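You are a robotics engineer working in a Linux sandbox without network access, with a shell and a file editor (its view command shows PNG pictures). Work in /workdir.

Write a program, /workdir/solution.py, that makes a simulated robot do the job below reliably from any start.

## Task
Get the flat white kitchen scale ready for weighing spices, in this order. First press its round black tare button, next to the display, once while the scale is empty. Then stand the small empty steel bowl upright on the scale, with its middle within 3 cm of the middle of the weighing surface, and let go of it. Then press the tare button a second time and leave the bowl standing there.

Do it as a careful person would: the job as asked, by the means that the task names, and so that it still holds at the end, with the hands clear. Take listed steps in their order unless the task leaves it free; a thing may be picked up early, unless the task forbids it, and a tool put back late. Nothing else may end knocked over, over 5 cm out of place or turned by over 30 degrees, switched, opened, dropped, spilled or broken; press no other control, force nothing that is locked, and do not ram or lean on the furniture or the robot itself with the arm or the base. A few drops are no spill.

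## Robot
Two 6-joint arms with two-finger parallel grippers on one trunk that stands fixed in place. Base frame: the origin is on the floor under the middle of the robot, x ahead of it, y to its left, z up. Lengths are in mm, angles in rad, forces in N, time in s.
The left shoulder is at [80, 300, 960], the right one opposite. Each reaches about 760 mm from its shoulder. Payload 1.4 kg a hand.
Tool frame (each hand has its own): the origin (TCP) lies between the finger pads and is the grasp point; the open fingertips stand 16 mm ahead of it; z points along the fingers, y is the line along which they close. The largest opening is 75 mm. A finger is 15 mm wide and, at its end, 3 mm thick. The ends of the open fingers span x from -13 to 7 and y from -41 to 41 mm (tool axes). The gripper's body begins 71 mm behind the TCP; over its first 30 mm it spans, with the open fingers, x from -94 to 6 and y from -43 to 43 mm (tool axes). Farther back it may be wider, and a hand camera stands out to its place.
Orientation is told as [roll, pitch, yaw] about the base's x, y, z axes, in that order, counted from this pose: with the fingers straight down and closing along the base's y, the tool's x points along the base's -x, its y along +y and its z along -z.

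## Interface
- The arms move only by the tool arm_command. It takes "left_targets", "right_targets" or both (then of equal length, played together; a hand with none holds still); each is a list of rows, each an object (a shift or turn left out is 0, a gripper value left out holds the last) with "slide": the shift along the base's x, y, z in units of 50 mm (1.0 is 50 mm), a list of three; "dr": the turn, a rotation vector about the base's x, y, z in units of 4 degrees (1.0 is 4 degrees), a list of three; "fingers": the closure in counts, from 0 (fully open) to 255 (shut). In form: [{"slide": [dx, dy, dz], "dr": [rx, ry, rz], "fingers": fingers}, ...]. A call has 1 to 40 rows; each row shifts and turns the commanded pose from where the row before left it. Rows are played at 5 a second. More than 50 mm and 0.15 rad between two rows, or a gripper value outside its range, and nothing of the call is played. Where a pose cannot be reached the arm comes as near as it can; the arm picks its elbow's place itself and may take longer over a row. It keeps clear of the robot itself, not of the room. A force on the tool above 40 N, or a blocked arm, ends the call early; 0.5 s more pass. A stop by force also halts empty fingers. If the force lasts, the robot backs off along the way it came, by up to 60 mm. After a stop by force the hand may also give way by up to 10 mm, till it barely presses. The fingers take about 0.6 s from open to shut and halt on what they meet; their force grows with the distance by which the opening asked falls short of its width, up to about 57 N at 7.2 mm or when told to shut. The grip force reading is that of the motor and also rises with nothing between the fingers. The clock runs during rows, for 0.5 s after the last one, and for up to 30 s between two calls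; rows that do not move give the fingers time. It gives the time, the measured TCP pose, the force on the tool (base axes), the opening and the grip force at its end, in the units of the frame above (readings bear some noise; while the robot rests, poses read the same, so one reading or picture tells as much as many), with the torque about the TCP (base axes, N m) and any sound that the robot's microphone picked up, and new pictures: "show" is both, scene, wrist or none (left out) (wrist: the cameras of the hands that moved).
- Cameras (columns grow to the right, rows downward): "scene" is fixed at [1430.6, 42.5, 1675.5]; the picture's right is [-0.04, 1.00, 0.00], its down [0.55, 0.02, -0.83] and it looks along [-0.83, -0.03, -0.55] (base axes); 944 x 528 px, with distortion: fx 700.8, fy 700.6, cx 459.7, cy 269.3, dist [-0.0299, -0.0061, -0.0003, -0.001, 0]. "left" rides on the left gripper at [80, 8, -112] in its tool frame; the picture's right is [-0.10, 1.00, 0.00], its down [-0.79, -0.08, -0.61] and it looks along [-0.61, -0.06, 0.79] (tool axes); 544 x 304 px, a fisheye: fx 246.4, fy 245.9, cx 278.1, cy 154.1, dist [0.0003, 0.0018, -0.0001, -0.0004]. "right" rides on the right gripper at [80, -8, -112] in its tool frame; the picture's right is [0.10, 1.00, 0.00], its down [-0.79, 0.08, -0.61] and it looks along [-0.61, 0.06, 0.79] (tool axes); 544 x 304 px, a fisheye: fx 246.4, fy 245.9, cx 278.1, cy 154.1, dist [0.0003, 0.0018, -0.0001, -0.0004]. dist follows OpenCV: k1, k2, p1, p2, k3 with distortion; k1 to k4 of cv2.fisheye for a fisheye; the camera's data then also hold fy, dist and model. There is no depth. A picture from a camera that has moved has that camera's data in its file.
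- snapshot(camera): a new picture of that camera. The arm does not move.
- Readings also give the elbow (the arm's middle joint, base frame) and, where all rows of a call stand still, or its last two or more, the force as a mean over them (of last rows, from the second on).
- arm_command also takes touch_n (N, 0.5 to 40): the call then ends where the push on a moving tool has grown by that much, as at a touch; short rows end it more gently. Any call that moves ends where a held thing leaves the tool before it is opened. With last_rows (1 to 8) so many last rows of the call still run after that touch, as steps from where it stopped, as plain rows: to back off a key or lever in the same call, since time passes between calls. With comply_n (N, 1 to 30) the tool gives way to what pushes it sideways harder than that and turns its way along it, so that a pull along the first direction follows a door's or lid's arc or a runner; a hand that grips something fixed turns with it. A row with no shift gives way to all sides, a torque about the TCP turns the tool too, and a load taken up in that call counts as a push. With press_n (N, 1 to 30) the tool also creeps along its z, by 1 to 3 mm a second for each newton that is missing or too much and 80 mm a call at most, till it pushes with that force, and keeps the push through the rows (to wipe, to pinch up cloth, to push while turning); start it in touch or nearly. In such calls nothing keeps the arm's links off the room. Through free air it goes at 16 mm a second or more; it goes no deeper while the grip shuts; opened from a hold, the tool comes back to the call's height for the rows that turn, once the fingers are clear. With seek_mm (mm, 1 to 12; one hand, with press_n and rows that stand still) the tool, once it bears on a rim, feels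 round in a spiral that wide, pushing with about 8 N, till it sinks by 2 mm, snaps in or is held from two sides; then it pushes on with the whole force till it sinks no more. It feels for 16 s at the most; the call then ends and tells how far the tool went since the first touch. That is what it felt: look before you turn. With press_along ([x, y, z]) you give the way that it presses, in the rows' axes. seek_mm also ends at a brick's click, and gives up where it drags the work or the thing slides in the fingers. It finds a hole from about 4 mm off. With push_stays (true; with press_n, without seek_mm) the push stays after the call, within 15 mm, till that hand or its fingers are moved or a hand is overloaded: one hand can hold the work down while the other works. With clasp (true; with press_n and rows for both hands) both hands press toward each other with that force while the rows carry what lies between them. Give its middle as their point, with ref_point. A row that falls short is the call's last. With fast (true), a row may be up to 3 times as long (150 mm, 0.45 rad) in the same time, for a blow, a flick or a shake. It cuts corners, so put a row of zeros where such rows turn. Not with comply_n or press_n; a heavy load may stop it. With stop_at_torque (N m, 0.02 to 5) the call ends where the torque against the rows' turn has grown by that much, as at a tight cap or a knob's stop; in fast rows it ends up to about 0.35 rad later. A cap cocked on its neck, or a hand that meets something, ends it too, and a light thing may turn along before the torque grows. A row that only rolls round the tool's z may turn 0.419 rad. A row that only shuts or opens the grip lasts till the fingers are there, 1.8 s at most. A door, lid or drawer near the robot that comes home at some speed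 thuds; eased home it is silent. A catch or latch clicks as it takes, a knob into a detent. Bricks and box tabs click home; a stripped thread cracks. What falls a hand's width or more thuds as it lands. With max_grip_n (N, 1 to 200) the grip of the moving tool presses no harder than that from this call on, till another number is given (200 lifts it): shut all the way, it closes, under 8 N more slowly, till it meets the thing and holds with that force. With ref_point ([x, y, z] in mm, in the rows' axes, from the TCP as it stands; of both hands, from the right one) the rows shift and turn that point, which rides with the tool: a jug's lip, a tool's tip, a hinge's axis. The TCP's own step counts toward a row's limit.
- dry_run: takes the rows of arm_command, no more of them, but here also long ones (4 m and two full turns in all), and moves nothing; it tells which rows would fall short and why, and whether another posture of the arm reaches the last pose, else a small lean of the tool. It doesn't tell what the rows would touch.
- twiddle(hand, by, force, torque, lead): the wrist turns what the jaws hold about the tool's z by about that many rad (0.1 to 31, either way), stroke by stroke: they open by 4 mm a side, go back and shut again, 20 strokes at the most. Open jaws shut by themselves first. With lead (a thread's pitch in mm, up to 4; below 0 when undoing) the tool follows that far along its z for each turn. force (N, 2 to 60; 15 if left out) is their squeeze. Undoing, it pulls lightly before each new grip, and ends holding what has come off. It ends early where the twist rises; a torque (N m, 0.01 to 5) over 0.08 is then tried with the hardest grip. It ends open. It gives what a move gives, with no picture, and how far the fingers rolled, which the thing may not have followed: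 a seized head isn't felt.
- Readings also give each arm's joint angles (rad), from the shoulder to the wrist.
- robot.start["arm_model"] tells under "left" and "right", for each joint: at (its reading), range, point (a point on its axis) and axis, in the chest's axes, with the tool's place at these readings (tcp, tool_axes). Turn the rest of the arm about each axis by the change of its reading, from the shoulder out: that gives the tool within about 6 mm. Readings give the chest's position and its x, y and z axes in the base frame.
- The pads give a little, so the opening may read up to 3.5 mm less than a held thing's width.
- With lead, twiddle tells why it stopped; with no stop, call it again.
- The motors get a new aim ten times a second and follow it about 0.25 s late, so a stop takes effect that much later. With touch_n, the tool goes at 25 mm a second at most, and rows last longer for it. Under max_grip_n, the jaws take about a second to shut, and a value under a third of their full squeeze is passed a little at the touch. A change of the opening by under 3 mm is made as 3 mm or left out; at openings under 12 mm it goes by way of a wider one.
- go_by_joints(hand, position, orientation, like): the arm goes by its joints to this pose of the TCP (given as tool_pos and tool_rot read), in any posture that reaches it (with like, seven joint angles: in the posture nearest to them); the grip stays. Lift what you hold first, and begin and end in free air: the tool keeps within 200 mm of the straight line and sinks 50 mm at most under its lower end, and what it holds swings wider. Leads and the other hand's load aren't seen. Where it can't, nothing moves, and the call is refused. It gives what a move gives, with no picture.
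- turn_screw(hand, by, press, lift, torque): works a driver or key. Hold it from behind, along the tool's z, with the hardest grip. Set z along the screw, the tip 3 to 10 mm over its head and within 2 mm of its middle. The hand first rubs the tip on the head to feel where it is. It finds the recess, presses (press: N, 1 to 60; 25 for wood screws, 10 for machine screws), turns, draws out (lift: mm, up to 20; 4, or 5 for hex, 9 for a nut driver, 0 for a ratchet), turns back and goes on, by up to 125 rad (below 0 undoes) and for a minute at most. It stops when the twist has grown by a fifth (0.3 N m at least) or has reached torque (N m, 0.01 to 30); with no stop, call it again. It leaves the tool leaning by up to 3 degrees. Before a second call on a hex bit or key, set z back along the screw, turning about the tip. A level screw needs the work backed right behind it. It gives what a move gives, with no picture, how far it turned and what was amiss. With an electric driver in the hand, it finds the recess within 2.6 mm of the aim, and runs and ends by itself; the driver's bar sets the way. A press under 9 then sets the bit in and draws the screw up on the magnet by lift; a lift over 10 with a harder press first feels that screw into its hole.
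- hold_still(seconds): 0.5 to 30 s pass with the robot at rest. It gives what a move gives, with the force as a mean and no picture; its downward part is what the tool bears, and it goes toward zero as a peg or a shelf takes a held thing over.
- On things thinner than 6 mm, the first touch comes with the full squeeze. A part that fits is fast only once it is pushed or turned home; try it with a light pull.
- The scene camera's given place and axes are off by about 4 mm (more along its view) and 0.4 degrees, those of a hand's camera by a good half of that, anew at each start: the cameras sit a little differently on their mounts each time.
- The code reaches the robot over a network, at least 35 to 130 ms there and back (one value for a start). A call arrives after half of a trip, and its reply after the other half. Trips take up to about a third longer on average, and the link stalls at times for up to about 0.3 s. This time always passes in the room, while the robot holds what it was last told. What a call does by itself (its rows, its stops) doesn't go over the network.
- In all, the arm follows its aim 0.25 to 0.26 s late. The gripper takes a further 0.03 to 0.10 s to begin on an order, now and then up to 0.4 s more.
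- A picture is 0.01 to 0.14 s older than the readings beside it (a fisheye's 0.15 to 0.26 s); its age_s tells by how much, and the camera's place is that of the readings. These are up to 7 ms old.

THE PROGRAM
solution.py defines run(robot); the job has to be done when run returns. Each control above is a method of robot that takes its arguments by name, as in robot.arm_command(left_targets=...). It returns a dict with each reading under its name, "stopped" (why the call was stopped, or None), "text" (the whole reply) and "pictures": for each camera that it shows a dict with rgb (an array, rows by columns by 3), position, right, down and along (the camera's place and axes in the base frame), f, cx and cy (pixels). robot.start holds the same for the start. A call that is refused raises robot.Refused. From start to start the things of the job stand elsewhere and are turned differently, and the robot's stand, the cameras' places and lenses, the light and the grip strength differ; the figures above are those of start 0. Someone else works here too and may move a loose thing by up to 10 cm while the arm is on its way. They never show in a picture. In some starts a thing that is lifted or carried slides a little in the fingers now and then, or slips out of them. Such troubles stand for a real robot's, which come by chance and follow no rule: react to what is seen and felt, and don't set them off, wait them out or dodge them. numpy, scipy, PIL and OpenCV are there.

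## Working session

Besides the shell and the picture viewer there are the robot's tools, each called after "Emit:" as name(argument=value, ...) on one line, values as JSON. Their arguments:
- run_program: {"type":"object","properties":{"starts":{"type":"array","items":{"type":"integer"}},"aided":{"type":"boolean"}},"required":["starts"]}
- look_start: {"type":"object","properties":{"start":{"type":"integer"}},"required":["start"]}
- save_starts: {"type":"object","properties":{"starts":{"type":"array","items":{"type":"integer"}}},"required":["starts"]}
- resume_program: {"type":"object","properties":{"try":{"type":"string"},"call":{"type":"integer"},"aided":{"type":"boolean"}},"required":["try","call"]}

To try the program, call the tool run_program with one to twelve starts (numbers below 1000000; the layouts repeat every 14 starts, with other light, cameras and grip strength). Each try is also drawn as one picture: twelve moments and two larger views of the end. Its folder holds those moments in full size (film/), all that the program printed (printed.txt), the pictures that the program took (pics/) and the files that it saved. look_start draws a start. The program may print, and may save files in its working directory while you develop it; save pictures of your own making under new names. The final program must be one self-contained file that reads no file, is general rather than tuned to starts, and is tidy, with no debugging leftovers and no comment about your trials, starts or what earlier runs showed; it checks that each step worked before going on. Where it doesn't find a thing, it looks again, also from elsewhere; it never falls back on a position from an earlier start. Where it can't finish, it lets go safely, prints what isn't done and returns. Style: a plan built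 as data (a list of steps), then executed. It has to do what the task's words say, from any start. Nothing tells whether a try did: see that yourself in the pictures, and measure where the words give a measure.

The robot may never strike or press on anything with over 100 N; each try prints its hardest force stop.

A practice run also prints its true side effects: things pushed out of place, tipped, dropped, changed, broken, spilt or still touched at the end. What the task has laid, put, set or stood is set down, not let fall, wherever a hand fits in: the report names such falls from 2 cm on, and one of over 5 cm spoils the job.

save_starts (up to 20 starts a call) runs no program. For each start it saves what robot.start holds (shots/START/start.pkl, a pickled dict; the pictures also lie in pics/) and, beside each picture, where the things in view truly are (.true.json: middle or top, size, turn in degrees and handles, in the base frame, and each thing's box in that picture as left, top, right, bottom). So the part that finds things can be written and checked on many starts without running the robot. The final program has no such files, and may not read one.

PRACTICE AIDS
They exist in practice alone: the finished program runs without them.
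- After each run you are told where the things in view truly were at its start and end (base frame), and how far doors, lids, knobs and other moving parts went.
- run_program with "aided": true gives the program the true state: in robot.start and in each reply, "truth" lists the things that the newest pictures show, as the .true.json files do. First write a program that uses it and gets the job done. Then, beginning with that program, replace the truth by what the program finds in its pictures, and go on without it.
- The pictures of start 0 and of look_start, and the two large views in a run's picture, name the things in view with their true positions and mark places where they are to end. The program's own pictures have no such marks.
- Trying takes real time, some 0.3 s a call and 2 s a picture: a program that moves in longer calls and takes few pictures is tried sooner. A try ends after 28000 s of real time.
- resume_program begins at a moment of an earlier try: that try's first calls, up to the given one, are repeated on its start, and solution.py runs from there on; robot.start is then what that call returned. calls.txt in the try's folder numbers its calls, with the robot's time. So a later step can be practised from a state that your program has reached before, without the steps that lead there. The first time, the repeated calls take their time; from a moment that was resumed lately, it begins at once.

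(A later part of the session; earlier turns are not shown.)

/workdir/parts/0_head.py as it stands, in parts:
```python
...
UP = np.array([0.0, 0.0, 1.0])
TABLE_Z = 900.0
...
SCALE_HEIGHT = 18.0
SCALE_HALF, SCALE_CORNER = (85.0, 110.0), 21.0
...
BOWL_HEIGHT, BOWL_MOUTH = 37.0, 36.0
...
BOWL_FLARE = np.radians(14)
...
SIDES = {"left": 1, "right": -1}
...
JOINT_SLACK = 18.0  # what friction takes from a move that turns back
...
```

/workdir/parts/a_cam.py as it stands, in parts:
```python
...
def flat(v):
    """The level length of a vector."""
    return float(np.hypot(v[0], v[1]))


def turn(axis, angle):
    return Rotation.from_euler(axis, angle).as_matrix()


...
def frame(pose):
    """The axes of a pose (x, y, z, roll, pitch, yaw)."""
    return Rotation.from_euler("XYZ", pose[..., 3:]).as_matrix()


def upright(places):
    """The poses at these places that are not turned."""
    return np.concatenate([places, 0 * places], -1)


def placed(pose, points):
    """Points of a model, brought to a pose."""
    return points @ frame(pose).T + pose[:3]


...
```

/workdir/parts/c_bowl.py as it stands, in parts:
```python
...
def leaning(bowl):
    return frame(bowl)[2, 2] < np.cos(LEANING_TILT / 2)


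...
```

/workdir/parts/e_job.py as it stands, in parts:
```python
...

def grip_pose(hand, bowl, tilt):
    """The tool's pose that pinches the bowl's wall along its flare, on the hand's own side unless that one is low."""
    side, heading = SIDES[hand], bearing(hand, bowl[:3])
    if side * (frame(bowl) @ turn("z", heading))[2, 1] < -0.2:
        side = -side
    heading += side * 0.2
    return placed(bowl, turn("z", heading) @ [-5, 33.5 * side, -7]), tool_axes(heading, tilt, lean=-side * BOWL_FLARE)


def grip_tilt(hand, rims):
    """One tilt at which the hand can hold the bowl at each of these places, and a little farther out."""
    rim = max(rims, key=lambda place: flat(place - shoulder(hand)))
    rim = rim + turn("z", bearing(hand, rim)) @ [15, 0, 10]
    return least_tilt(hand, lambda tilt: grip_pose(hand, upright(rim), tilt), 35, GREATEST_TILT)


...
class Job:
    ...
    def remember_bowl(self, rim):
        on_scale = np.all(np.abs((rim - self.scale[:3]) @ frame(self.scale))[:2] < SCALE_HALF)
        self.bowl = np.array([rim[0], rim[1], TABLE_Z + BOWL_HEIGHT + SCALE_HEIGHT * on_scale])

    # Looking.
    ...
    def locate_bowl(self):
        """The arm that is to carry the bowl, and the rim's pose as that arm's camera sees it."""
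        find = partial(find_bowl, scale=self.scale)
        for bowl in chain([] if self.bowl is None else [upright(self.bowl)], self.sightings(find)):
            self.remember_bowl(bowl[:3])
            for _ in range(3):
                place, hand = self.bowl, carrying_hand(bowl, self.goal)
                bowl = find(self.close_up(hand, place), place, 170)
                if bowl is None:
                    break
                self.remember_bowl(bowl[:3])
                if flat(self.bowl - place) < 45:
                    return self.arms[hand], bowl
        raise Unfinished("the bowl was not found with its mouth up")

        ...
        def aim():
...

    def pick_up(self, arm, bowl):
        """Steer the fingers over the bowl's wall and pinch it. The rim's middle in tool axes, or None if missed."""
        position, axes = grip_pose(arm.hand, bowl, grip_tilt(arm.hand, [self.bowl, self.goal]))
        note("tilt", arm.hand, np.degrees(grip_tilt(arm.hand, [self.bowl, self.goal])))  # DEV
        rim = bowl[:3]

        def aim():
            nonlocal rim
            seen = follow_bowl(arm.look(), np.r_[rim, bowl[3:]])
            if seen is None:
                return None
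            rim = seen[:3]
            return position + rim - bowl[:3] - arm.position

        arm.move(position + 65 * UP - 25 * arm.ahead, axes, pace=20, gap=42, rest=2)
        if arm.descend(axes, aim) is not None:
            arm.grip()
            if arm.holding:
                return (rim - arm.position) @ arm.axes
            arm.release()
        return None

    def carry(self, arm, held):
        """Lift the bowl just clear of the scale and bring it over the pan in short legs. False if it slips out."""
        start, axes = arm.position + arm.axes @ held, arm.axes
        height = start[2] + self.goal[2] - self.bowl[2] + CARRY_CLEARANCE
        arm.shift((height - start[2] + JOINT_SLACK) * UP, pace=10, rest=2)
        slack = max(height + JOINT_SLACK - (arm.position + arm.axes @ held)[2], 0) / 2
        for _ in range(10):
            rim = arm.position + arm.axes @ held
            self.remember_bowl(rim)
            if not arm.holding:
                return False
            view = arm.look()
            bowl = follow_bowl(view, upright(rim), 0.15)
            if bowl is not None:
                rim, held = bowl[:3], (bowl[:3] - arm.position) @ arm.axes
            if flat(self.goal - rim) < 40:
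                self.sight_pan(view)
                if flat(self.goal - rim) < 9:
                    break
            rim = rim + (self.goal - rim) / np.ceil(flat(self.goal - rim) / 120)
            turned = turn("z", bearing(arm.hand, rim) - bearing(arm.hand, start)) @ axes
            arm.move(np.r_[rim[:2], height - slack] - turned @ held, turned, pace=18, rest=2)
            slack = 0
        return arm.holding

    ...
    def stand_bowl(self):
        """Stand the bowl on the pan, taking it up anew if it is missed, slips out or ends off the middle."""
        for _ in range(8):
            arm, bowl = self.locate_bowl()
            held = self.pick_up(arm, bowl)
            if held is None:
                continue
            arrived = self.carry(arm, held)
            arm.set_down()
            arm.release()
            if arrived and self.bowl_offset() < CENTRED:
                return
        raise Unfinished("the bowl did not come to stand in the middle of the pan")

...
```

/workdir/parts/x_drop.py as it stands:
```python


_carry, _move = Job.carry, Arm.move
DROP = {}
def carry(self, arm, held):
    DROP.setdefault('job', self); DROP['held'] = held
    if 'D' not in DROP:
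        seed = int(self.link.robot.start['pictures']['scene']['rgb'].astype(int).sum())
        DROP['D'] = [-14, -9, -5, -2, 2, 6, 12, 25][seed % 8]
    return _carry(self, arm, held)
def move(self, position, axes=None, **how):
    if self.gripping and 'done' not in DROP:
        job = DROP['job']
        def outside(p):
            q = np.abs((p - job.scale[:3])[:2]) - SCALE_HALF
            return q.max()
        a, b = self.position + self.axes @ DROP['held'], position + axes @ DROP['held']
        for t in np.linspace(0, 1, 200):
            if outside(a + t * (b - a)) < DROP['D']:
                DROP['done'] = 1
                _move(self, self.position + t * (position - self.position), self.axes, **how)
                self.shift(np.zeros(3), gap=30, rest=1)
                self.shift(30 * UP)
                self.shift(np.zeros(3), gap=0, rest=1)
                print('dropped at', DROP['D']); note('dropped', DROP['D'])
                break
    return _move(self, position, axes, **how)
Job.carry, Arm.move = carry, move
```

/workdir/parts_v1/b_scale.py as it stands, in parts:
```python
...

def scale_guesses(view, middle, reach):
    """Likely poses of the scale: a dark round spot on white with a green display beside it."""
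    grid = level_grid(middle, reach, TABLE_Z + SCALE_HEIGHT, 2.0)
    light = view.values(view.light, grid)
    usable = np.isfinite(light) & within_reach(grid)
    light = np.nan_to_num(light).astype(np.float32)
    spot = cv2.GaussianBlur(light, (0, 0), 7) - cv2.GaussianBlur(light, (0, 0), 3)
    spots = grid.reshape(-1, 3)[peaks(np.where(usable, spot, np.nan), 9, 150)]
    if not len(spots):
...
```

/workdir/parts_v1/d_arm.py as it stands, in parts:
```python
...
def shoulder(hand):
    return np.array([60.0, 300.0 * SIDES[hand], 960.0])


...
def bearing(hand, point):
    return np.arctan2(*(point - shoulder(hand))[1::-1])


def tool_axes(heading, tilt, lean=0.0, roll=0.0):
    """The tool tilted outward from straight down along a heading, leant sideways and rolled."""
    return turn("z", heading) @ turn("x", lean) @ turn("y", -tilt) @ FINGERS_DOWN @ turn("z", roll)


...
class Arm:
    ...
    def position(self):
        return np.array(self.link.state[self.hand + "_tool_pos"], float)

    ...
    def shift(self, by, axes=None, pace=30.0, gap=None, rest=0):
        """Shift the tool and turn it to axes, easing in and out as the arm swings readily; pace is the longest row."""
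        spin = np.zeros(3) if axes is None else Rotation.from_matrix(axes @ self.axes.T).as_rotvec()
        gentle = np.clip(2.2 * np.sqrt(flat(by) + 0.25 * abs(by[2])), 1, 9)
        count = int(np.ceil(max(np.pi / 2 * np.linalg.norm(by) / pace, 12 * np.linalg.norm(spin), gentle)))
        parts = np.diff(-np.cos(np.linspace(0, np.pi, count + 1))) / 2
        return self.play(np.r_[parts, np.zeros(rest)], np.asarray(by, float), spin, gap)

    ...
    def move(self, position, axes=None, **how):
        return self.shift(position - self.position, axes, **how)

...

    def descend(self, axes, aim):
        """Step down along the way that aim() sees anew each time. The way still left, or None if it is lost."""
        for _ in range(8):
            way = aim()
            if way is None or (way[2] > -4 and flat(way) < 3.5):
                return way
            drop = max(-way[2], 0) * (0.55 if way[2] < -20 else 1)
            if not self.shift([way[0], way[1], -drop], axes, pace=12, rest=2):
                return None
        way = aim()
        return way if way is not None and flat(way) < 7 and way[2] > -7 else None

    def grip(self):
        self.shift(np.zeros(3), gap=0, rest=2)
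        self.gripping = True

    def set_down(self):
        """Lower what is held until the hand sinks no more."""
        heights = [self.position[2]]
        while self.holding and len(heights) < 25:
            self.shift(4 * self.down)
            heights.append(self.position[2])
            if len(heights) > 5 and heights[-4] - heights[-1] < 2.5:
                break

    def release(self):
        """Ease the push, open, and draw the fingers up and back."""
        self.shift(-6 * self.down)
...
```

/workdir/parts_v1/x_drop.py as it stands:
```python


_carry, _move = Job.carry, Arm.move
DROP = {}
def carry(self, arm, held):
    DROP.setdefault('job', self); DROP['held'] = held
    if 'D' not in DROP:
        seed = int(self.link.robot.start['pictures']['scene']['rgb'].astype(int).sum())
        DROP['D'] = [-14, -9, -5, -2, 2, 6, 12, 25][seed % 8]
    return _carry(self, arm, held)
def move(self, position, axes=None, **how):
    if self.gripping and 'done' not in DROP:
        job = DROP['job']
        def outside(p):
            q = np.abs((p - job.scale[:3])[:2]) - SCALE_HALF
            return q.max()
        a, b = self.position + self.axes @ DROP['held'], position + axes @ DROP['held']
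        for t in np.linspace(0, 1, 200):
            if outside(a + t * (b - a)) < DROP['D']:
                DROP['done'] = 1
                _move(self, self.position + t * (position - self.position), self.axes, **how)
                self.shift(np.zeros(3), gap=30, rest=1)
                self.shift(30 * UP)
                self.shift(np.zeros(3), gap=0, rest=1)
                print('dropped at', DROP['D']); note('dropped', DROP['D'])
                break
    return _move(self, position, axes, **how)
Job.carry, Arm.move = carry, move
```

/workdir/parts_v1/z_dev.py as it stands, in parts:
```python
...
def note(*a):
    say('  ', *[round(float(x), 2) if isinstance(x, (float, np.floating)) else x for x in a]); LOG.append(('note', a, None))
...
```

```bash
cd /workdir && grep -A125 dropped runs/023_start46/dev.txt | cut -c1-150
```

```text
   dropped 25
40 71.4 l [ -2.9  -6.8 -23.2] -> [594.5, 75.0, 965.1] gap 0.0  
41 72.7 l [ 1.6 -0.7  6. ] -> [594.8, 75.0, 965.1] gap 0.0  
42 73.9 l [0. 0. 0.] -> [594.7, 74.8, 965.4] gap 36.0  
43 75.8 l [ 0.  0. 30.] -> [595.3, 74.4, 982.0] gap 36.0  
44 78.2 l [-22.8  10.2  35. ] -> [575.9, 84.5, 1021.1] gap 36.0  
45 83.5 l [-388.9  465.    18.9] -> [186.9, 550.3, 1046.1] gap 36.0  
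46 89.3 r [350.1 558.7 -35.6] -> [537.8, 8.3, 1017.3] gap 0.0  
47 look right truth [582.0, 58.0, 918.0] 0 
   find_bowl True [583.8  63.5 946.7   0.    0.   -0. ] 2.58
   tilt right 49.0
48 93.0 r [ 33.5   9.2 -13.2] -> [569.3, 22.1, 1003.1] gap 42.1  
49 look right truth [582.0, 58.0, 918.0] 0 
   follow_bowl [584.   62.5 946.9] [ 0.3 -1.   0.2] [1.5 0.4] [81.2 94.4]
50 95.9 r [ 23.4   7.8 -35.1] -> [589.4, 29.9, 968.0] gap 42.1  
51 look right truth [582.0, 58.0, 918.0] 0 
   follow_bowl [583.8  63.1 945.5] [-0.2  0.6 -1.4] [1.6 0.2] [83.3 92.5]
52 98.2 r [  3.1   0.6 -16.5] -> [595.7, 30.2, 957.5] gap 42.1  
53 look right truth [582.0, 58.0, 918.0] 0 
   follow_bowl [583.   62.9 945.7] [-0.8 -0.2  0.2] [1.7 0. ] [77.1 90. ]
54 100.7 r [ -4.1   0.1 -19.3] -> [601.7, 34.9, 947.5] gap 42.1  
55 look right truth [582.0, 58.0, 918.0] 0 
   follow_bowl [575.4  58.  952.8] [-7.6 -4.9  7. ] [-0.8  0.1] [70.8 72.5]
56 103.5 r [-17.7  -9.6  -2.2] -> [587.9, 26.8, 947.4] gap 42.1  
57 look right truth [582.0, 58.0, 918.0] 0 
   follow_bowl [582.5  63.1 945.4] [ 7.1  5.1 -7.4] [2.1 0.5] [66.7 85. ]
58 105.8 r [ 3.2  3.7 -9.5] -> [587.6, 27.9, 946.3] gap 42.1  
59 look right truth [582.0, 58.0, 918.0] 0 
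   follow_bowl [581.9  63.8 944.5] [-0.6  0.7 -0.9] [1.9 0.6] [70.8 82.5]
60 108.1 r [ 2.9  3.3 -9.3] -> [592.0, 31.4, 946.1] gap 42.1  
61 look right truth [582.0, 58.0, 918.0] 0 
   follow_bowl [581.   64.8 944.1] [-0.9  1.  -0.5] [1.9 0.7] [68.8 85. ]
62 110.2 r [-2.3  0.8 -9.6] -> [595.5, 34.0, 945.5] gap 42.1  
63 look right truth [582.0, 58.0, 918.0] 0 
   follow_bowl [580.6  65.5 943.7] [-0.4  0.7 -0.4] [1.8 0.6] [60.4 87.5]
64 112.7 r [-6.2 -1.2 -9.4] -> [596.6, 36.2, 945.0] gap 42.1  
65 look right truth [582.0, 58.0, 918.0] 0 
   follow_bowl [580.1  66.  943.5] [-0.6  0.5 -0.2] [2.  0.8] [60.4 85. ]
66 115.2 r [-28.6 -17.9  75. ] -> [548.1, 8.2, 957.1] gap 42.1  
67 117.9 r [-19.   17.4  55. ] -> [525.3, 24.0, 1017.9] gap 0.0  
68 look right truth [552.0, 55.0, 918.0] 0 
   find_bowl True [552.9  61.6 946.4   0.    0.   -0. ] 2.55
   tilt right 43.0
69 122.4 r [ 16.6  -9.1 -14.2] -> [540.1, 16.2, 1000.9] gap 41.5  
70 look right truth [552.0, 55.0, 918.0] 0 
   follow_bowl [554.9  60.2 945.7] [ 2.1 -1.4 -0.7] [1.6 0.2] [91.7 83.3]
71 125.3 r [ 24.3  11.6 -34.6] -> [563.1, 27.5, 976.4] gap 41.5  
72 look right truth [552.0, 55.0, 918.0] 0 
   follow_bowl [554.3  61.  944.4] [-0.6  0.9 -1.2] [1.2 0.5] [ 91.7 100. ]
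73 127.6 r [  0.7   1.2 -21.8] -> [565.8, 29.1, 957.1] gap 41.5  
74 look right truth [552.0, 55.0, 918.0] 0 
   follow_bowl [553.7  61.2 944.4] [-0.6  0.2 -0.1] [ 1.2 -0.1] [83.3 97.2]
75 129.9 r [ -2.6  -0.2 -11.2] -> [564.9, 29.6, 947.5] gap 41.5  
76 look right truth [552.0, 55.0, 918.0] 0 
   follow_bowl [552.7  61.4 944.2] [-0.9  0.2 -0.2] [1.4 0.2] [83.3 84.2]
77 132.2 r [ -2.6  -0.5 -11. ] -> [566.1, 30.9, 946.7] gap 41.5  
78 look right truth [552.0, 55.0, 918.0] 0 
   follow_bowl [552.1  61.6 944. ] [-0.7  0.1 -0.2] [ 1.4 -0.2] [72.9 90. ]
79 134.5 r [ -4.5  -1.7 -10.4] -> [565.3, 31.3, 946.3] gap 41.5  
80 look right truth [552.0, 55.0, 918.0] 0 
   follow_bowl [551.6  62.7 943.2] [-0.5  1.1 -0.8] [1.4 0.4] [75.  89.5]
81 136.8 r [ -4.2  -0.9 -10.8] -> [564.7, 31.9, 945.4] gap 41.5  
82 look right truth [552.0, 55.0, 918.0] 0 
   follow_bowl [551.   62.7 942.9] [-0.6 -0.  -0.4] [ 1.6 -0.2] [77.1 87.5]
83 139.1 r [ -4.1  -1.6 -10.2] -> [564.6, 32.3, 944.8] gap 41.5  
84 look right truth [552.0, 55.0, 918.0] 0 
   follow_bowl [550.9  62.7 942.5] [-0.2  0.  -0.4] [ 1.5 -0.1] [70.8 90. ]
85 141.4 r [ -4.2  -2.  -10. ] -> [564.7, 32.2, 944.2] gap 41.5  
86 look right truth [552.0, 55.0, 918.0] 0 
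   follow_bowl [551.2  63.3 941.5] [ 0.3  0.6 -1. ] [1.4 0.4] [72.9 89.5]
87 143.8 r [-28.5 -18.8  75.8] -> [515.1, 1.6, 948.4] gap 41.5  
88 146.6 r [-9.1 25.6 64.5] -> [506.4, 26.9, 1029.3] gap 0.0  
89 look right truth [473.0, 37.0, 918.0] 0 
   find_bowl True [474.9  50.8 943.    0.    0.    0. ] 2.57
90 150.3 r [-60.3  -0.4 -12.8] -> [446.1, 26.5, 1015.2] gap 0.0  
91 look right truth [473.0, 37.0, 918.0] 0 
   find_bowl True [472.3  43.7 943.5   0.   -0.    0. ] 2.54
   tilt right 40.0
92 154.5 r [ 18.6 -30.6 -14.1] -> [463.9, -1.7, 994.3] gap 42.4  
93 look right truth [473.0, 37.0, 918.0] 0 
   follow_bowl [475.6  42.1 943.7] [ 3.3 -1.5  0.2] [ 1.3 -0.2] [91.7 91.2]
94 157.4 r [ 23.3  12.1 -31.9] -> [485.1, 7.9, 969.3] gap 42.4  
95 look right truth [473.0, 37.0, 918.0] 0 
   follow_bowl [474.1  42.7 943.1] [-1.4  0.6 -0.6] [ 1.1 -0.1] [93.8 97.2]
96 160.0 r [  0.6   3.1 -18.5] -> [487.8, 11.7, 955.1] gap 42.4  
97 look right truth [473.0, 37.0, 918.0] 0 
   follow_bowl [473.3  43.2 943. ] [-0.8  0.5 -0.1] [1.2 0.2] [ 85.4 100. ]
98 162.6 r [ -2.9  -0.2 -19.5] -> [485.9, 12.2, 940.7] gap 42.4  
99 look right truth [473.0, 37.0, 918.0] 0 
   follow_bowl [472.3  43.9 942.5] [-1.   0.7 -0.5] [1.1 0.1] [81.2 97.4]
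100 164.7 r [-2.  -0.  -5.6] -> [485.9, 12.9, 940.3] gap 42.3  
101 look right truth [473.0, 37.0, 918.0] 0 
   follow_bowl [471.9  44.6 942. ] [-0.5  0.7 -0.5] [1.1 0. ] [83.3 97.5]
102 166.7 r [-2.5 -0.  -5.7] -> [485.8, 13.0, 939.8] gap 42.3  
103 look right truth [473.0, 37.0, 918.0] 0 
   follow_bowl [471.6  44.3 942. ] [-0.2 -0.3 -0. ] [1.2 0.2] [85.4 97.5]
104 168.8 r [-2.6 -0.4 -5.2] -> [485.4, 13.1, 939.5] gap 42.3  
105 look right truth [473.0, 37.0, 918.0] 0 
   follow_bowl [471.7  44.3 941.6] [ 0.  -0.  -0.5] [1.2 0.2] [85.4 97.4]
106 170.9 r [-2.2 -0.5 -5.3] -> [485.3, 13.3, 939.2] gap 42.3  
107 look right truth [473.0, 37.0, 918.0] 0 
   follow_bowl [471.4  44.4 941.4] [-0.3  0.1 -0.1] [1.3 0.3] [83.3 97.4]
108 173.0 r [-2.4 -0.6 -5.2] -> [485.3, 13.3, 938.7] gap 42.3  
109 look right truth [473.0, 37.0, 918.0] 0 
   follow_bowl [471.3  44.6 941.3] [-0.   0.2 -0.2] [1.3 0.3] [87.5 97.4]
110 174.6 r [0. 0. 0.] -> [484.0, 17.5, 933.1] gap 5.8  
111 177.4 r [ 0.  0. 52.] -> [472.1, 9.1, 954.4] gap 5.8  
112 look right truth [458.0, 29.0, 940.0] 3 
   follow_bowl [457.8  36.7 963. ] [-2.3 -0.   1.1] [-1.3  0.7] [62.5 94.7]
113 180.3 r [ 68.5 -51.6  -3.9] -> [536.8, -40.6, 952.2] gap 5.8  
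114 look right truth [525.0, -15.0, 938.0] 4 
   follow_bowl [526.1 -10.7 961.3] [0.4 0.9 0.3] [ 0.9 -4. ] [68.8 92.5]
115 183.2 r [ 71.2 -54.1  13.7] -> [611.5, -92.4, 967.0] gap 5.5  
116 look right truth [606.0, -64.0, 952.0] 6 
   follow_bowl [607.2 -59.9 975.3] [ 2.   1.4 -0.9] [ 1.2 -6.1] [77.1 95. ]
   find_scale True [600.3 -87.  922.6   1.8  -0.6  -1.2] 1.71
117 186.0 r [-6.7 -9.  -0.2] -> [604.2, -102.1, 953.8] gap 5.5  
118 look right truth [598.0, -73.0, 938.0] 5 
   follow_bowl [600.4 -69.4 961.8] [-0.1  0.1 -0.2] [ 0.9 -4.5] [72.9 92.5]
   find_scale True [598.9 -87.7 923.    1.9  -1.6  -1.4] 1.71
119 187.6 r [-1.1 -0.6 -4. ] -> [604.7, -102.2, 954.1] gap 5.4  
120 189.0 r [-1.1 -0.6 -4. ] -> [604.7, -102.4, 953.9] gap 5.4  
121 190.3 r [-1.1 -0.6 -4. ] -> [605.4, -102.2, 953.7] gap 5.4  
122 191.7 r [-1.  -0.6 -4. ] -> [605.0, -102.0, 953.8] gap 5.4  
123 193.0 r [-1.  -0.6 -4. ] -> [604.9, -102.4, 953.7] gap 5.4  
124 194.4 r [1.6 0.9 6. ] -> [601.7, -104.0, 953.1] gap 5.4  
```

```bash
cd /workdir && cat > t28.py <<'EOF'
import glob,re,numpy as np
res={'press':[],'pick':[]}
for f in sorted(glob.glob('runs/01[234]_start*/dev.txt')+glob.glob('runs/02[23]_start*/dev.txt')):
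    T=open(f).read().split('\n'); z={}; cur=None; kind=None
    for i,l in enumerate(T):
        m=re.match(r'\d+ [\d.]+ (\w) \[(.*?)\] -> \[(.*?)\] gap (\S+)',l)
        if not m: continue
        h=m[1]; d=np.array(m[2].split(),float); p=np.array(m[3].split(','),float)
        prev=T[i-1].strip()
        k='press' if prev.startswith('aim') and d[2]>-70 and 'click' not in l and not (abs(d[2])>30 and T[i+1][:1].isdigit() and 'look' not in T[i+1]) else 'pick' if prev.startswith('follow_bowl') and float(m[4])>35 and d[2]<=0 else None
        if k:
            if cur is None: cur=[0]; kind=k
            cur.append(cur[-1]+(p[2]-z[h])-d[2])
        elif cur is not None:
            res[kind].append((round(max(cur),1),f[5:-8],np.round(cur[1:]).astype(int).tolist())); cur=None
        z[h]=p[2]
for k in res:
    r=sorted(res[k],reverse=True); print(k,len(r),np.percentile([x[0] for x in r],[50,90]))
    for x in r[:22]: print('  ',x)
EOF
python3 t28.py
```

```text
press 95 [1.2  5.06]
   (np.float64(7.9), '014_start28', [8, 6, 6, 1])
   (np.float64(7.0), '013_start16', [6, 6, 7])
   (np.float64(6.8), '014_start33', [7, -1, 3, 2, 0])
   (np.float64(6.4), '012_start44', [1, 5, 6, 6])
   (np.float64(6.3), '012_start44', [1, 4, 3, 6])
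   (np.float64(6.2), '014_start28', [6, 6, 6])
   (np.float64(6.1), '023_start47', [6, 1, -1])
   (np.float64(6.1), '013_start14', [3, 6, 5, 4])
   (np.float64(5.9), '014_start30', [5, 5, 6])
   (np.float64(5.1), '014_start30', [0, 5, 4, 5])
   (np.float64(5.0), '012_start9', [4, 5, 3])
   (np.float64(4.9), '014_start23', [5, 2, 3])
   (np.float64(4.8), '014_start33', [4, -1, 4, 5])
   (np.float64(4.8), '012_start9', [4, 5, 5])
   (np.float64(4.7), '022_start38', [5, 4, -14])
   (np.float64(4.6), '014_start23', [3, 5, 4])
   (np.float64(4.6), '013_start19', [4, 5, 4])
   (np.float64(4.6), '013_start15', [5, 1, 0])
   (np.float64(4.5), '022_start37', [1, 5, -1, -2])
   (np.float64(4.2), '023_start38', [4, -3, -10])
   (np.float64(4.2), '022_start38', [4, 2, -10])
   (np.float64(4.2), '014_start29', [0, 4, -1])
pick 73 [ 9.6  49.52]
   (np.float64(63.3), '023_start46', [10, 13, 14, 24, 34, 44, 54, 63])
   (np.float64(56.4), '023_start42', [11, 12, 20, 27, 35, 42, 49, 56])
   (np.float64(52.8), '023_start46', [0, 6, 15, 17, 26, 35, 44, 53])
   (np.float64(51.2), '023_start42', [7, 13, 15, 22, 30, 37, 44, 51])
   (np.float64(50.8), '023_start42', [7, 13, 14, 21, 29, 36, 43, 51])
   (np.float64(49.7), '023_start42', [8, 13, 13, 21, 28, 36, 43, 50])
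   (np.float64(49.6), '023_start42', [10, 14, 14, 21, 28, 36, 43, 50])
   (np.float64(49.6), '023_start42', [9, 14, 14, 21, 28, 35, 43, 50])
   (np.float64(49.2), '023_start42', [7, 13, 14, 21, 28, 35, 42, 49])
   (np.float64(41.3), '023_start46', [7, 11, 16, 22, 27, 32, 37, 41])
   (np.float64(15.4), '023_start42', [8, 13, 15])
   (np.float64(15.2), '014_start28', [9, 15, 14, 13])
   (np.float64(14.9), '023_start49', [8, 15, 5])
   (np.float64(14.8), '013_start14', [10, 15, 12, 14])
   (np.float64(14.4), '022_start42', [9, 14, 14])
   (np.float64(14.1), '023_start48', [12, 14, 13, 11])
   (np.float64(13.2), '023_start40', [8, 11, 13])
   (np.float64(13.0), '023_start41', [6, 13, 12, 10])
   (np.float64(13.0), '022_start43', [7, 12, 13, 13])
   (np.float64(12.7), '022_start38', [11, 13, 12])
   (np.float64(12.6), '022_start38', [9, 11, 13, 12, 1, 1, 2, -1])
   (np.float64(12.5), '023_start38', [9, 12, 11, 10])
```

```bash
cd /workdir && cat > t29.py <<'EOF'
import glob,re,numpy as np
np.set_printoptions(suppress=True,precision=0,linewidth=200)
for f in sorted(glob.glob('runs/01[34]_start*/dev.txt')+glob.glob('runs/012_start*/dev.txt')):
    T=open(f).read().split('\n'); out=[]; on=False; z=None
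    for i,l in enumerate(T):
        m=re.match(r'\d+ [\d.]+ (\w) \[(.*?)\] -> \[(.*?)\] gap (\S+)',l)
        if m:
            h=m[1]; d=np.array(m[2].split(),float); p=np.array(m[3].split(','),float)
            held=2<float(m[4])<9
            t=re.search(r'truth \[(.*?)\]',T[i+1])
            if held and t:
                out.append('%s dxy(%4.0f %4.0f) cmd%4.0f got%4.0f z%s'%(h,d[0],d[1],d[2],p[2]-z,t[1].split(',')[2][:4]))
            z=p[2]
    print(f[5:-8].ljust(12),' | '.join(out[:3]))
EOF
python3 t29.py
```

```text
012_start21  l dxy(   0    0) cmd  52 got  34 z 953 | l dxy(  31 -108) cmd -10 got  -0 z 953 | l dxy(  30 -111) cmd  -0 got  -1 z 951
012_start3   l dxy(   0    0) cmd  52 got  41 z 959 | l dxy(  65  -58) cmd -14 got  -9 z 950 | l dxy(  64  -58) cmd   1 got   3 z 952
012_start35  l dxy(   0    0) cmd  52 got  36 z 954 | l dxy(  31 -107) cmd -12 got  -4 z 950 | l dxy(  28 -108) cmd   2 got   5 z 954
012_start44  l dxy(   0    0) cmd  52 got  38 z 956 | l dxy(  62  -87) cmd -10 got  -1 z 955 | l dxy(  56  -90) cmd  -0 got   1 z 955
012_start6   l dxy(   0    0) cmd  52 got  34 z 953 | l dxy(  34 -113) cmd  -9 got  -1 z 953 | l dxy(  32 -116) cmd   4 got   7 z 959
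012_start7   l dxy(   0    0) cmd  52 got  34 z 951 | l dxy(  31 -106) cmd -10 got  -1 z 950 | l dxy(  30 -108) cmd   2 got   5 z 954
012_start8   l dxy(   0    0) cmd  52 got  39 z 958 | l dxy(  78  -78) cmd -13 got  -4 z 953 | l dxy(  77  -80) cmd  -2 got   1 z 953
012_start9   l dxy(   0    0) cmd  52 got  33 z 951 | l dxy(  33 -116) cmd  -9 got   1 z 951 | l dxy(  29 -116) cmd   2 got   6 z 955
013_start10  r dxy(   0    0) cmd  52 got  35 z 955 | r dxy(  83  -14) cmd  -6 got   2 z 957 | r dxy(  87  -14) cmd  -2 got  -0 z 958
013_start11  l dxy(   0    0) cmd  52 got  42 z 961 | l dxy(  74  -72) cmd -12 got -11 z 950 | l dxy(  74  -73) cmd   3 got   8 z 958
013_start12  l dxy(   0    0) cmd  52 got  36 z 955 | l dxy(  44 -111) cmd -11 got  -3 z 952 | l dxy(  24  -59) cmd  -2 got   1 z 952
013_start13  l dxy(   0    0) cmd  52 got  42 z 962 | l dxy(  54 -108) cmd -13 got  -8 z 954 | l dxy(  52 -110) cmd   0 got   3 z 956
013_start14  r dxy(   0    0) cmd  52 got  38 z 956 | r dxy(  71  -95) cmd -12 got -16 z 942 | r dxy(  36  -49) cmd  11 got  16 z 960
013_start15  l dxy(   0    0) cmd  52 got  38 z 957 | l dxy(  57  -91) cmd  -9 got  -4 z 954 | l dxy(  56  -94) cmd   2 got   7 z 961
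013_start16  l dxy(   0    0) cmd  52 got  41 z 961 | l dxy(  71  -67) cmd -13 got  -9 z 952 | l dxy(  72  -70) cmd  -1 got   3 z 954
013_start17  l dxy(   0    0) cmd  52 got  38 z 956 | l dxy(  67  -61) cmd -11 got  -6 z 950 | l dxy(  66  -62) cmd   3 got   6 z 955
013_start18  l dxy(   0    0) cmd  52 got  32 z 952 | l dxy(  19 -111) cmd -10 got  -1 z 952 | l dxy(  19 -113) cmd   0 got   4 z 955
013_start19  r dxy(   0    0) cmd  52 got  40 z 954 | r dxy(  36 -110) cmd  -7 got -17 z 937 | r dxy(  38 -110) cmd  16 got  17 z 956
013_start20  l dxy(   0    0) cmd  52 got  37 z 956 | l dxy(  26 -110) cmd  -7 got   1 z 958 | l dxy(  26 -114) cmd  -0 got   4 z 961
013_start22  l dxy(   0    0) cmd  52 got  39 z 956 | l dxy(  72  -73) cmd -12 got  -6 z 950 | l dxy(  72  -75) cmd   2 got   6 z 954
014_start23  l dxy(   0    0) cmd  52 got  34 z 953 | l dxy(  37 -110) cmd -10 got   2 z 954 | l dxy(  34 -111) cmd  -1 got   0 z 953
014_start24  r dxy(   0    0) cmd  52 got  34 z 952 | r dxy(  77  -55) cmd  -9 got   3 z 956 | r dxy(  79  -53) cmd  -3 got  -2 z 955
014_start25  l dxy(   0    0) cmd  52 got  41 z 961 | l dxy(  70  -71) cmd -13 got -11 z 949 | l dxy(  71  -73) cmd   2 got   7 z 956
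014_start26  l dxy(   0    0) cmd  52 got  36 z 955 | l dxy(  32  -78) cmd -10 got  -2 z 953 | l dxy(  31  -79) cmd   1 got   4 z 956
014_start27  l dxy(   0    0) cmd  52 got  38 z 957 | l dxy(  49 -100) cmd -14 got  -8 z 949 | l dxy(  47 -104) cmd   1 got   4 z 951
014_start28  r dxy(   0    0) cmd  52 got  40 z 958 | r dxy(  48  -65) cmd -13 got -20 z 939 | r dxy(  47  -65) cmd  14 got  15 z 955
014_start29  l dxy(   0    0) cmd  52 got  42 z 960 | l dxy(  54  -96) cmd -12 got  -6 z 955 | l dxy(  53  -98) cmd   0 got   4 z 958
014_start30  l dxy(   0    0) cmd  52 got  34 z 954 | l dxy(  63  -90) cmd  -9 got   2 z 955 | l dxy(  58  -91) cmd  -0 got   3 z 957
014_start31  l dxy(   0    0) cmd  52 got  40 z 959 | l dxy(  67  -61) cmd -13 got  -8 z 950 | l dxy(  66  -62) cmd   2 got   5 z 954
014_start32  l dxy(   0    0) cmd  52 got  30 z 950 | l dxy(  20 -110) cmd  -6 got   3 z 955 | l dxy(  20 -114) cmd   0 got   2 z 956
014_start33  r dxy(   0    0) cmd  52 got  42 z 961 | r dxy(  46 -112) cmd -14 got -22 z 941 | r dxy(  24  -55) cmd  12 got  10 z 952
014_start34  l dxy(   0    0) cmd  52 got  36 z 954 | l dxy(  31 -114) cmd -12 got  -3 z 952 | l dxy(  28 -115) cmd   4 got   8 z 959
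```

```bash
cd /workdir && python3 - <<'EOF'
def sub(p,a,b):
    s=open(p).read(); assert s.count(a)==1,(p,a,s.count(a)); open(p,'w').write(s.replace(a,b))
def between(p,a,b,new):
    s=open(p).read(); i=s.index(a); j=s.index(b,i); open(p,'w').write(s[:i]+new+s[j:])
between('parts/d_arm.py','    def descend(self','    def grip(self','''    def descend(self, axes, aim):
        """Step down along the way that aim() sees anew each time, and give the way still left.

        If the goal is lost from sight, or the hand meets something short of it, go back up and give None.
        """
        top, asked = self.position[2], np.zeros(3)
        for steps_left in range(8, -1, -1):
            way = aim()
            if way is None:
                break
            lag = self.position[2] - top - asked[2]
            blocked = lag > JOINT_SLACK + 4
            final = blocked or not steps_left
            if max(flat(way), -way[2]) < (7 if final else 3.8):
                if blocked:
                    self.shift((lag - JOINT_SLACK / 2) * UP)
                return way
            if final:
                break
            step = np.r_[way[:2], min(way[2], 0) * (0.55 if way[2] < -20 else 1)]
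            asked += step
            if not self.shift(step, axes, pace=12, rest=2):
                break
        self.shift(-asked, pace=15)
        return None

''')
p='parts/e_job.py'
between(p,'def grip_pose(','def grip_tilt(','''def grip_side(hand, bowl, scale):
    """Whether to take the bowl on its left (1) or right (-1): the hand's own side, unless the other has more room."""
    def room(side):
        finger = placed(bowl, turn("z", bearing(hand, bowl[:3])) @ [10, 55 * side, 0])
        return finger[2] - SCALE_HEIGHT * over_scale(scale, finger, margin=22)

    own = SIDES[hand]
    return own if room(own) > room(-own) - 10 else -own


def grip_pose(hand, bowl, side, tilt):
    """The tool's pose that pinches the bowl's wall on that side, leant along its flare."""
    heading = bearing(hand, bowl[:3]) + side * 0.2
    return placed(bowl, turn("z", heading) @ [-5, 33.5 * side, -7]), tool_axes(heading, tilt, lean=-side * BOWL_FLARE)


''')
sub(p,'grip_pose(hand, upright(rim), tilt)','grip_pose(hand, upright(rim), SIDES[hand], tilt)')
sub(p,'''        on_scale = np.all(np.abs((rim - self.scale[:3]) @ frame(self.scale))[:2] < SCALE_HALF)
        self.bowl = np.array([rim[0], rim[1], TABLE_Z + BOWL_HEIGHT + SCALE_HEIGHT * on_scale])
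''','''        self.bowl = np.array([rim[0], rim[1], TABLE_Z + BOWL_HEIGHT + SCALE_HEIGHT * over_scale(self.scale, rim)])
''')
sub(p,'return self.arms[hand], bowl\n','return self.arms[hand], bowl if leaning(bowl) else upright(bowl[:3])\n')
sub(p,'def pick_up(self, arm, bowl):','def pick_up(self, arm, bowl, side):')
sub(p,'grip_pose(arm.hand, bowl, grip_tilt','grip_pose(arm.hand, bowl, side, grip_tilt')
sub(p,'note("tilt", arm.hand,','note("tilt", arm.hand, side,')
sub(p,'''        for _ in range(8):
            arm, bowl = self.locate_bowl()
            held = self.pick_up(arm, bowl)
''','''        for other_side in 3 * [False, False, True]:
            arm, bowl = self.locate_bowl()
            side = grip_side(arm.hand, bowl, self.scale)
            held = self.pick_up(arm, bowl, -side if other_side else side)
''')
sub(p,'''        slack = max(height + JOINT_SLACK - (arm.position + arm.axes @ held)[2], 0) / 2
''','''        slack = np.clip(height + JOINT_SLACK - (arm.position + arm.axes @ held)[2], 0, JOINT_SLACK) / 2
''')
sub(p,'''            rim = rim + (self.goal - rim) / np.ceil(flat(self.goal - rim) / 120)
            turned = turn("z", bearing(arm.hand, rim) - bearing(arm.hand, start)) @ axes
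            arm.move(np.r_[rim[:2], height - slack] - turned @ held, turned, pace=18, rest=2)
''','''            end = rim + (self.goal - rim) / np.ceil(flat(self.goal - rim) / 120)
            # The slack left by the lift raises a hand that reaches out, and lowers one that draws in.
            outward = flat(end - shoulder(arm.hand)) - flat(rim - shoulder(arm.hand))
            end[2] = height - slack * np.clip(outward / 30, -1, 1)
            turned = turn("z", bearing(arm.hand, end) - bearing(arm.hand, start)) @ axes
            arm.move(end - turned @ held, turned, pace=18, rest=2)
''')
sub('parts/b_scale.py','''def scale_guesses(''','''def over_scale(scale, point, margin=0.0):
    return np.all(np.abs((point - scale[:3]) @ frame(scale))[:2] - margin < SCALE_HALF)


def scale_guesses(''')
s=open('parts/x_drop.py').read()
s=s.replace('[-14, -9, -5, -2, 2, 6, 12, 25][seed % 8]','[-1, 3, 7, 12, 20, 28, 38, 50][seed % 8]')
open('parts/x_drop.py','w').write(s)
EOF
./build.sh x_drop.py
```

```text
(no output)
```

Emit:
run_program(starts=[42,46,50,51,52,53,54,55,56,57,60,61], aided=true)

```text
start 42: the program ran to its end; ended at 168 s after 100 calls; force stops 0; side effects: none; picture: runs/024_start42/film.png
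truly, at the start (base frame, mm): kitchen scale tare button middle [655.0, -176.0, 919.0], slid to -0.0 (shut 0.0, open 2.0); small steel bowl middle [450.0, 122.0, 918.0], turned -20.0 degrees; kitchen scale pan top [600.0, -72.0, 918.0], turned 0.0 degrees; kitchen scale middle [600.0, -90.0, 909.0], turned 0.0 degrees; spoon middle [665.0, 150.0, 909.0], turned 86.0 degrees; small dough ball middle [698.0, 379.0, 914.0]
truly, at the end (base frame, mm): kitchen scale tare button middle [655.0, -176.0, 919.0], slid to -0.0 (shut 0.0, open 2.0); small steel bowl middle [595.0, -74.0, 936.0], turned -8.0 degrees; kitchen scale pan top [600.0, -72.0, 918.0], turned 0.0 degrees
truly, parts that move: kitchen scale tare button slides from 0 (shut) to 2 (open) mm: -0 at the start, -0 to 2 on the way, -0 at the end
dropped at 50
Done: the bowl stands on the tared scale.
clicks 2 grips 2 []

start 46: the program ran to its end; ended at 159 s after 92 calls; force stops 0; side effects: none; picture: runs/024_start46/film.png
truly, at the start (base frame, mm): kitchen scale tare button middle [655.0, -176.0, 919.0], slid to -0.0 (shut 0.0, open 2.0); small steel bowl middle [567.0, 261.0, 918.0], turned 56.0 degrees; kitchen scale pan top [600.0, -72.0, 918.0], turned 0.0 degrees; kitchen scale middle [600.0, -90.0, 909.0], turned 0.0 degrees; spoon middle [665.0, 150.0, 909.0], turned 86.0 degrees; small dough ball middle [698.0, 379.0, 914.0]
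truly, at the end (base frame, mm): kitchen scale tare button middle [655.0, -176.0, 919.0], slid to -0.0 (shut 0.0, open 2.0); small steel bowl middle [607.0, -65.0, 936.0], turned -62.0 degrees; kitchen scale pan top [600.0, -72.0, 918.0], turned 0.0 degrees
truly, parts that move: kitchen scale tare button slides from 0 (shut) to 2 (open) mm: -0 at the start, -0 to 2 on the way, -0 at the end; dial turns from 0 (shut) to 355 (open) degrees: 0 at the start, 0 to 0 on the way, 0 at the end
dropped at 20
Done: the bowl stands on the tared scale.
clicks 2 grips 2 []

start 50: the program ran to its end; ended at 171 s after 96 calls; force stops 0; side effects: none; picture: runs/024_start50/film.png
truly, at the start (base frame, mm): kitchen scale tare button middle [605.0, -176.0, 919.0], slid to -0.0 (shut 0.0, open 2.0); small steel bowl middle [414.0, 81.0, 918.0], turned -16.0 degrees; kitchen scale pan top [550.0, -72.0, 918.0], turned 0.0 degrees; spoon middle [615.0, 150.0, 909.0], turned 86.0 degrees; small dough ball middle [648.0, 379.0, 914.0]; pastry brush middle [705.0, 170.0, 906.0], turned 94.0 degrees
truly, at the end (base frame, mm): kitchen scale tare button middle [605.0, -176.0, 919.0], slid to -0.0 (shut 0.0, open 2.0); small steel bowl middle [552.0, -77.0, 936.0], turned -18.0 degrees; kitchen scale pan top [550.0, -72.0, 918.0], turned 0.0 degrees
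truly, parts that move: kitchen scale tare button slides from 0 (shut) to 2 (open) mm: -0 at the start, -0 to 2 on the way, -0 at the end
dropped at 20
Done: the bowl stands on the tared scale.
clicks 2 grips 2 []

start 51: the program ran to its end; ended at 206 s after 121 calls; force stops 0; side effects: none; picture: runs/024_start51/film.png
truly, at the start (base frame, mm): kitchen scale tare button middle [655.0, -126.0, 919.0], slid to -0.0 (shut 0.0, open 2.0); small steel bowl middle [547.0, 211.0, 918.0], turned 34.0 degrees; kitchen scale pan top [600.0, -22.0, 918.0], turned 0.0 degrees; spoon middle [665.0, 200.0, 909.0], turned 86.0 degrees; kitchen scale middle [600.0, -40.0, 909.0], turned 0.0 degrees; small dough ball middle [698.0, 429.0, 914.0]
truly, at the end (base frame, mm): kitchen scale tare button middle [655.0, -126.0, 919.0], slid to -0.0 (shut 0.0, open 2.0); small steel bowl middle [602.0, -19.0, 936.0], turned 0.0 degrees; kitchen scale pan top [600.0, -22.0, 918.0], turned 0.0 degrees
truly, parts that move: kitchen scale tare button slides from 0 (shut) to 2 (open) mm: -0 at the start, -0 to 2 on the way, -0 at the end; dial turns from 0 (shut) to 355 (open) degrees: 0 at the start, 0 to 0 on the way, 0 at the end
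dropped at 3
Done: the bowl stands on the tared scale.
clicks 2 grips 3 []

start 52: the program ran to its end; ended at 144 s after 84 calls; force stops 0; side effects: none; picture: runs/024_start52/film.png
truly, at the start (base frame, mm): kitchen scale tare button middle [655.0, -176.0, 919.0], slid to -0.0 (shut 0.0, open 2.0); small steel bowl middle [437.0, 34.0, 918.0], turned -46.0 degrees; kitchen scale pan top [600.0, -72.0, 918.0], turned 0.0 degrees; kitchen scale middle [600.0, -90.0, 909.0], turned 0.0 degrees; spoon middle [665.0, 150.0, 909.0], turned 86.0 degrees; small dough ball middle [698.0, 379.0, 914.0]
truly, at the end (base frame, mm): kitchen scale tare button middle [655.0, -176.0, 919.0], slid to -0.0 (shut 0.0, open 2.0); small steel bowl middle [610.0, -65.0, 936.0], turned -14.0 degrees; kitchen scale pan top [601.0, -72.0, 918.0], turned 0.0 degrees
truly, parts that move: kitchen scale tare button slides from 0 (shut) to 2 (open) mm: -0 at the start, -0 to 2 on the way, -0 at the end
dropped at 3
Done: the bowl stands on the tared scale.
clicks 2 grips 2 []

start 53: the program ran to its end; ended at 168 s after 100 calls; force stops 0; side effects: none; picture: runs/024_start53/film.png
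truly, at the start (base frame, mm): kitchen scale tare button middle [655.0, -126.0, 919.0], slid to -0.0 (shut 0.0, open 2.0); small steel bowl middle [393.0, 195.0, 918.0], turned 33.0 degrees; kitchen scale pan top [600.0, -22.0, 918.0], turned 0.0 degrees; spoon middle [665.0, 200.0, 909.0], turned 86.0 degrees; kitchen scale middle [600.0, -40.0, 909.0], turned 0.0 degrees; small dough ball middle [698.0, 429.0, 914.0]; pastry brush middle [755.0, 220.0, 906.0], turned 94.0 degrees
truly, at the end (base frame, mm): kitchen scale tare button middle [655.0, -126.0, 919.0], slid to -0.0 (shut 0.0, open 2.0); small steel bowl middle [601.0, -22.0, 936.0], turned -21.0 degrees; kitchen scale pan top [600.0, -22.0, 918.0], turned 0.0 degrees
truly, parts that move: kitchen scale tare button slides from 0 (shut) to 2 (open) mm: -0 at the start, -0 to 2 on the way, -0 at the end
dropped at 3
Done: the bowl stands on the tared scale.
clicks 2 grips 2 []

start 54: the program ran to its end; ended at 228 s after 131 calls; force stops 0; side effects: none; picture: runs/024_start54/film.png
truly, at the start (base frame, mm): kitchen scale tare button middle [655.0, -76.0, 919.0], slid to -0.0 (shut 0.0, open 2.0); small steel bowl middle [524.0, 255.0, 918.0], turned 56.0 degrees; kitchen scale pan top [600.0, 28.0, 918.0], turned 0.0 degrees; spoon middle [665.0, 250.0, 909.0], turned 86.0 degrees; kitchen scale middle [600.0, 10.0, 909.0], turned 0.0 degrees; small dough ball middle [698.0, 479.0, 914.0]
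truly, at the end (base frame, mm): kitchen scale tare button middle [655.0, -76.0, 919.0], slid to -0.0 (shut 0.0, open 2.0); small steel bowl middle [591.0, 20.0, 936.0], turned 0.0 degrees; kitchen scale pan top [600.0, 28.0, 918.0], turned 0.0 degrees
truly, parts that move: kitchen scale tare button slides from 0 (shut) to 2 (open) mm: -0 at the start, -0 to 1.8 on the way, -0 at the end; dial turns from 0 (shut) to 355 (open) degrees: 0 at the start, 0 to 0 on the way, 0 at the end
dropped at 3
Done: the bowl stands on the tared scale.
clicks 2 grips 2 []

start 55: the program ran to its end; ended at 174 s after 97 calls; force stops 0; side effects: none; picture: runs/024_start55/film.png
truly, at the start (base frame, mm): kitchen scale tare button middle [655.0, -126.0, 919.0], slid to -0.0 (shut 0.0, open 2.0); small steel bowl middle [479.0, 289.0, 918.0], turned 80.0 degrees; kitchen scale pan top [600.0, -22.0, 918.0], turned 0.0 degrees; spoon middle [665.0, 200.0, 909.0], turned 86.0 degrees; kitchen scale middle [600.0, -40.0, 909.0], turned 0.0 degrees; small dough ball middle [698.0, 429.0, 914.0]
truly, at the end (base frame, mm): kitchen scale tare button middle [655.0, -126.0, 919.0], slid to -0.0 (shut 0.0, open 2.0); small steel bowl middle [599.0, -27.0, 936.0], turned 42.0 degrees; kitchen scale pan top [600.0, -22.0, 918.0], turned 0.0 degrees
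truly, parts that move: kitchen scale tare button slides from 0 (shut) to 2 (open) mm: -0 at the start, -0 to 2 on the way, -0 at the end; dial turns from 0 (shut) to 355 (open) degrees: 0 at the start, 0 to 0 on the way, 0 at the end
dropped at 7
Done: the bowl stands on the tared scale.
clicks 2 grips 2 []

start 56: the program ran to its end; ended at 170 s after 97 calls; force stops 0; side effects: none; picture: runs/024_start56/film.png
truly, at the start (base frame, mm): kitchen scale tare button middle [655.0, -176.0, 919.0], slid to -0.0 (shut 0.0, open 2.0); small steel bowl middle [450.0, 122.0, 918.0], turned -20.0 degrees; kitchen scale pan top [600.0, -72.0, 918.0], turned 0.0 degrees; kitchen scale middle [600.0, -90.0, 909.0], turned 0.0 degrees; spoon middle [665.0, 150.0, 909.0], turned 86.0 degrees; small dough ball middle [698.0, 379.0, 914.0]
truly, at the end (base frame, mm): kitchen scale tare button middle [655.0, -176.0, 919.0], slid to -0.0 (shut 0.0, open 2.0); small steel bowl middle [597.0, -74.0, 936.0], turned -44.0 degrees; kitchen scale pan top [600.0, -72.0, 918.0], turned 0.0 degrees
truly, parts that move: kitchen scale tare button slides from 0 (shut) to 2 (open) mm: -0 at the start, -0 to 2 on the way, -0 at the end
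dropped at -1
Done: the bowl stands on the tared scale.
clicks 2 grips 2 []

start 57: the program ran to its end; ended at 160 s after 91 calls; force stops 0; side effects: none; picture: runs/024_start57/film.png
truly, at the start (base frame, mm): kitchen scale tare button middle [655.0, -76.0, 919.0], slid to -0.0 (shut 0.0, open 2.0); small steel bowl middle [470.0, 318.0, 918.0], turned -125.0 degrees; kitchen scale pan top [600.0, 28.0, 918.0], turned 0.0 degrees; spoon middle [665.0, 250.0, 909.0], turned 86.0 degrees; kitchen scale middle [600.0, 10.0, 909.0], turned 0.0 degrees; small dough ball middle [698.0, 479.0, 914.0]
truly, at the end (base frame, mm): kitchen scale tare button middle [655.0, -76.0, 919.0], slid to -0.0 (shut 0.0, open 2.0); small steel bowl middle [605.0, 26.0, 936.0], turned -170.0 degrees; kitchen scale pan top [600.0, 28.0, 918.0], turned 0.0 degrees
truly, parts that move: kitchen scale tare button slides from 0 (shut) to 2 (open) mm: -0 at the start, -0 to 2 on the way, -0 at the end; dial turns from 0 (shut) to 355 (open) degrees: 0 at the start, 0 to 0 on the way, 0 at the end
dropped at 20
Done: the bowl stands on the tared scale.
clicks 2 grips 2 []

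start 60: the program ran to its end; ended at 161 s after 91 calls; force stops 0; side effects: none; picture: runs/024_start60/film.png
truly, at the start (base frame, mm): kitchen scale tare button middle [655.0, -176.0, 919.0], slid to -0.0 (shut 0.0, open 2.0); small steel bowl middle [567.0, 261.0, 918.0], turned 56.0 degrees; kitchen scale pan top [600.0, -72.0, 918.0], turned 0.0 degrees; kitchen scale middle [600.0, -90.0, 909.0], turned 0.0 degrees; spoon middle [665.0, 150.0, 909.0], turned 86.0 degrees; small dough ball middle [698.0, 379.0, 914.0]
truly, at the end (base frame, mm): kitchen scale tare button middle [655.0, -176.0, 919.0], slid to -0.0 (shut 0.0, open 2.0); small steel bowl middle [600.0, -70.0, 936.0], turned 64.0 degrees; kitchen scale pan top [600.0, -72.0, 918.0], turned 0.0 degrees
truly, parts that move: kitchen scale tare button slides from 0 (shut) to 2 (open) mm: -0 at the start, -0 to 2 on the way, -0 at the end; dial turns from 0 (shut) to 355 (open) degrees: 0 at the start, 0 to 0 on the way, 0 at the end
dropped at 28
Done: the bowl stands on the tared scale.
clicks 2 grips 2 []

start 61: the program ran to its end; ended at 167 s after 97 calls; force stops 0; side effects: none; picture: runs/024_start61/film.png
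truly, at the start (base frame, mm): kitchen scale tare button middle [655.0, -176.0, 919.0], slid to -0.0 (shut 0.0, open 2.0); small steel bowl middle [507.0, 151.0, 918.0], turned -146.0 degrees; kitchen scale pan top [600.0, -72.0, 918.0], turned 0.0 degrees; kitchen scale middle [600.0, -90.0, 909.0], turned 0.0 degrees; spoon middle [665.0, 150.0, 909.0], turned 86.0 degrees; small dough ball middle [698.0, 379.0, 914.0]
truly, at the end (base frame, mm): kitchen scale tare button middle [655.0, -176.0, 919.0], slid to -0.0 (shut 0.0, open 2.0); small steel bowl middle [602.0, -63.0, 936.0], turned 145.0 degrees; kitchen scale pan top [600.0, -72.0, 918.0], turned 0.0 degrees
truly, parts that move: kitchen scale tare button slides from 0 (shut) to 2 (open) mm: -0 at the start, -0 to 2 on the way, -0 at the end; dial turns from 0 (shut) to 355 (open) degrees: 0 at the start, 0 to 0 on the way, 0 at the end
dropped at 28
Done: the bowl stands on the tared scale.
clicks 2 grips 2 []
```

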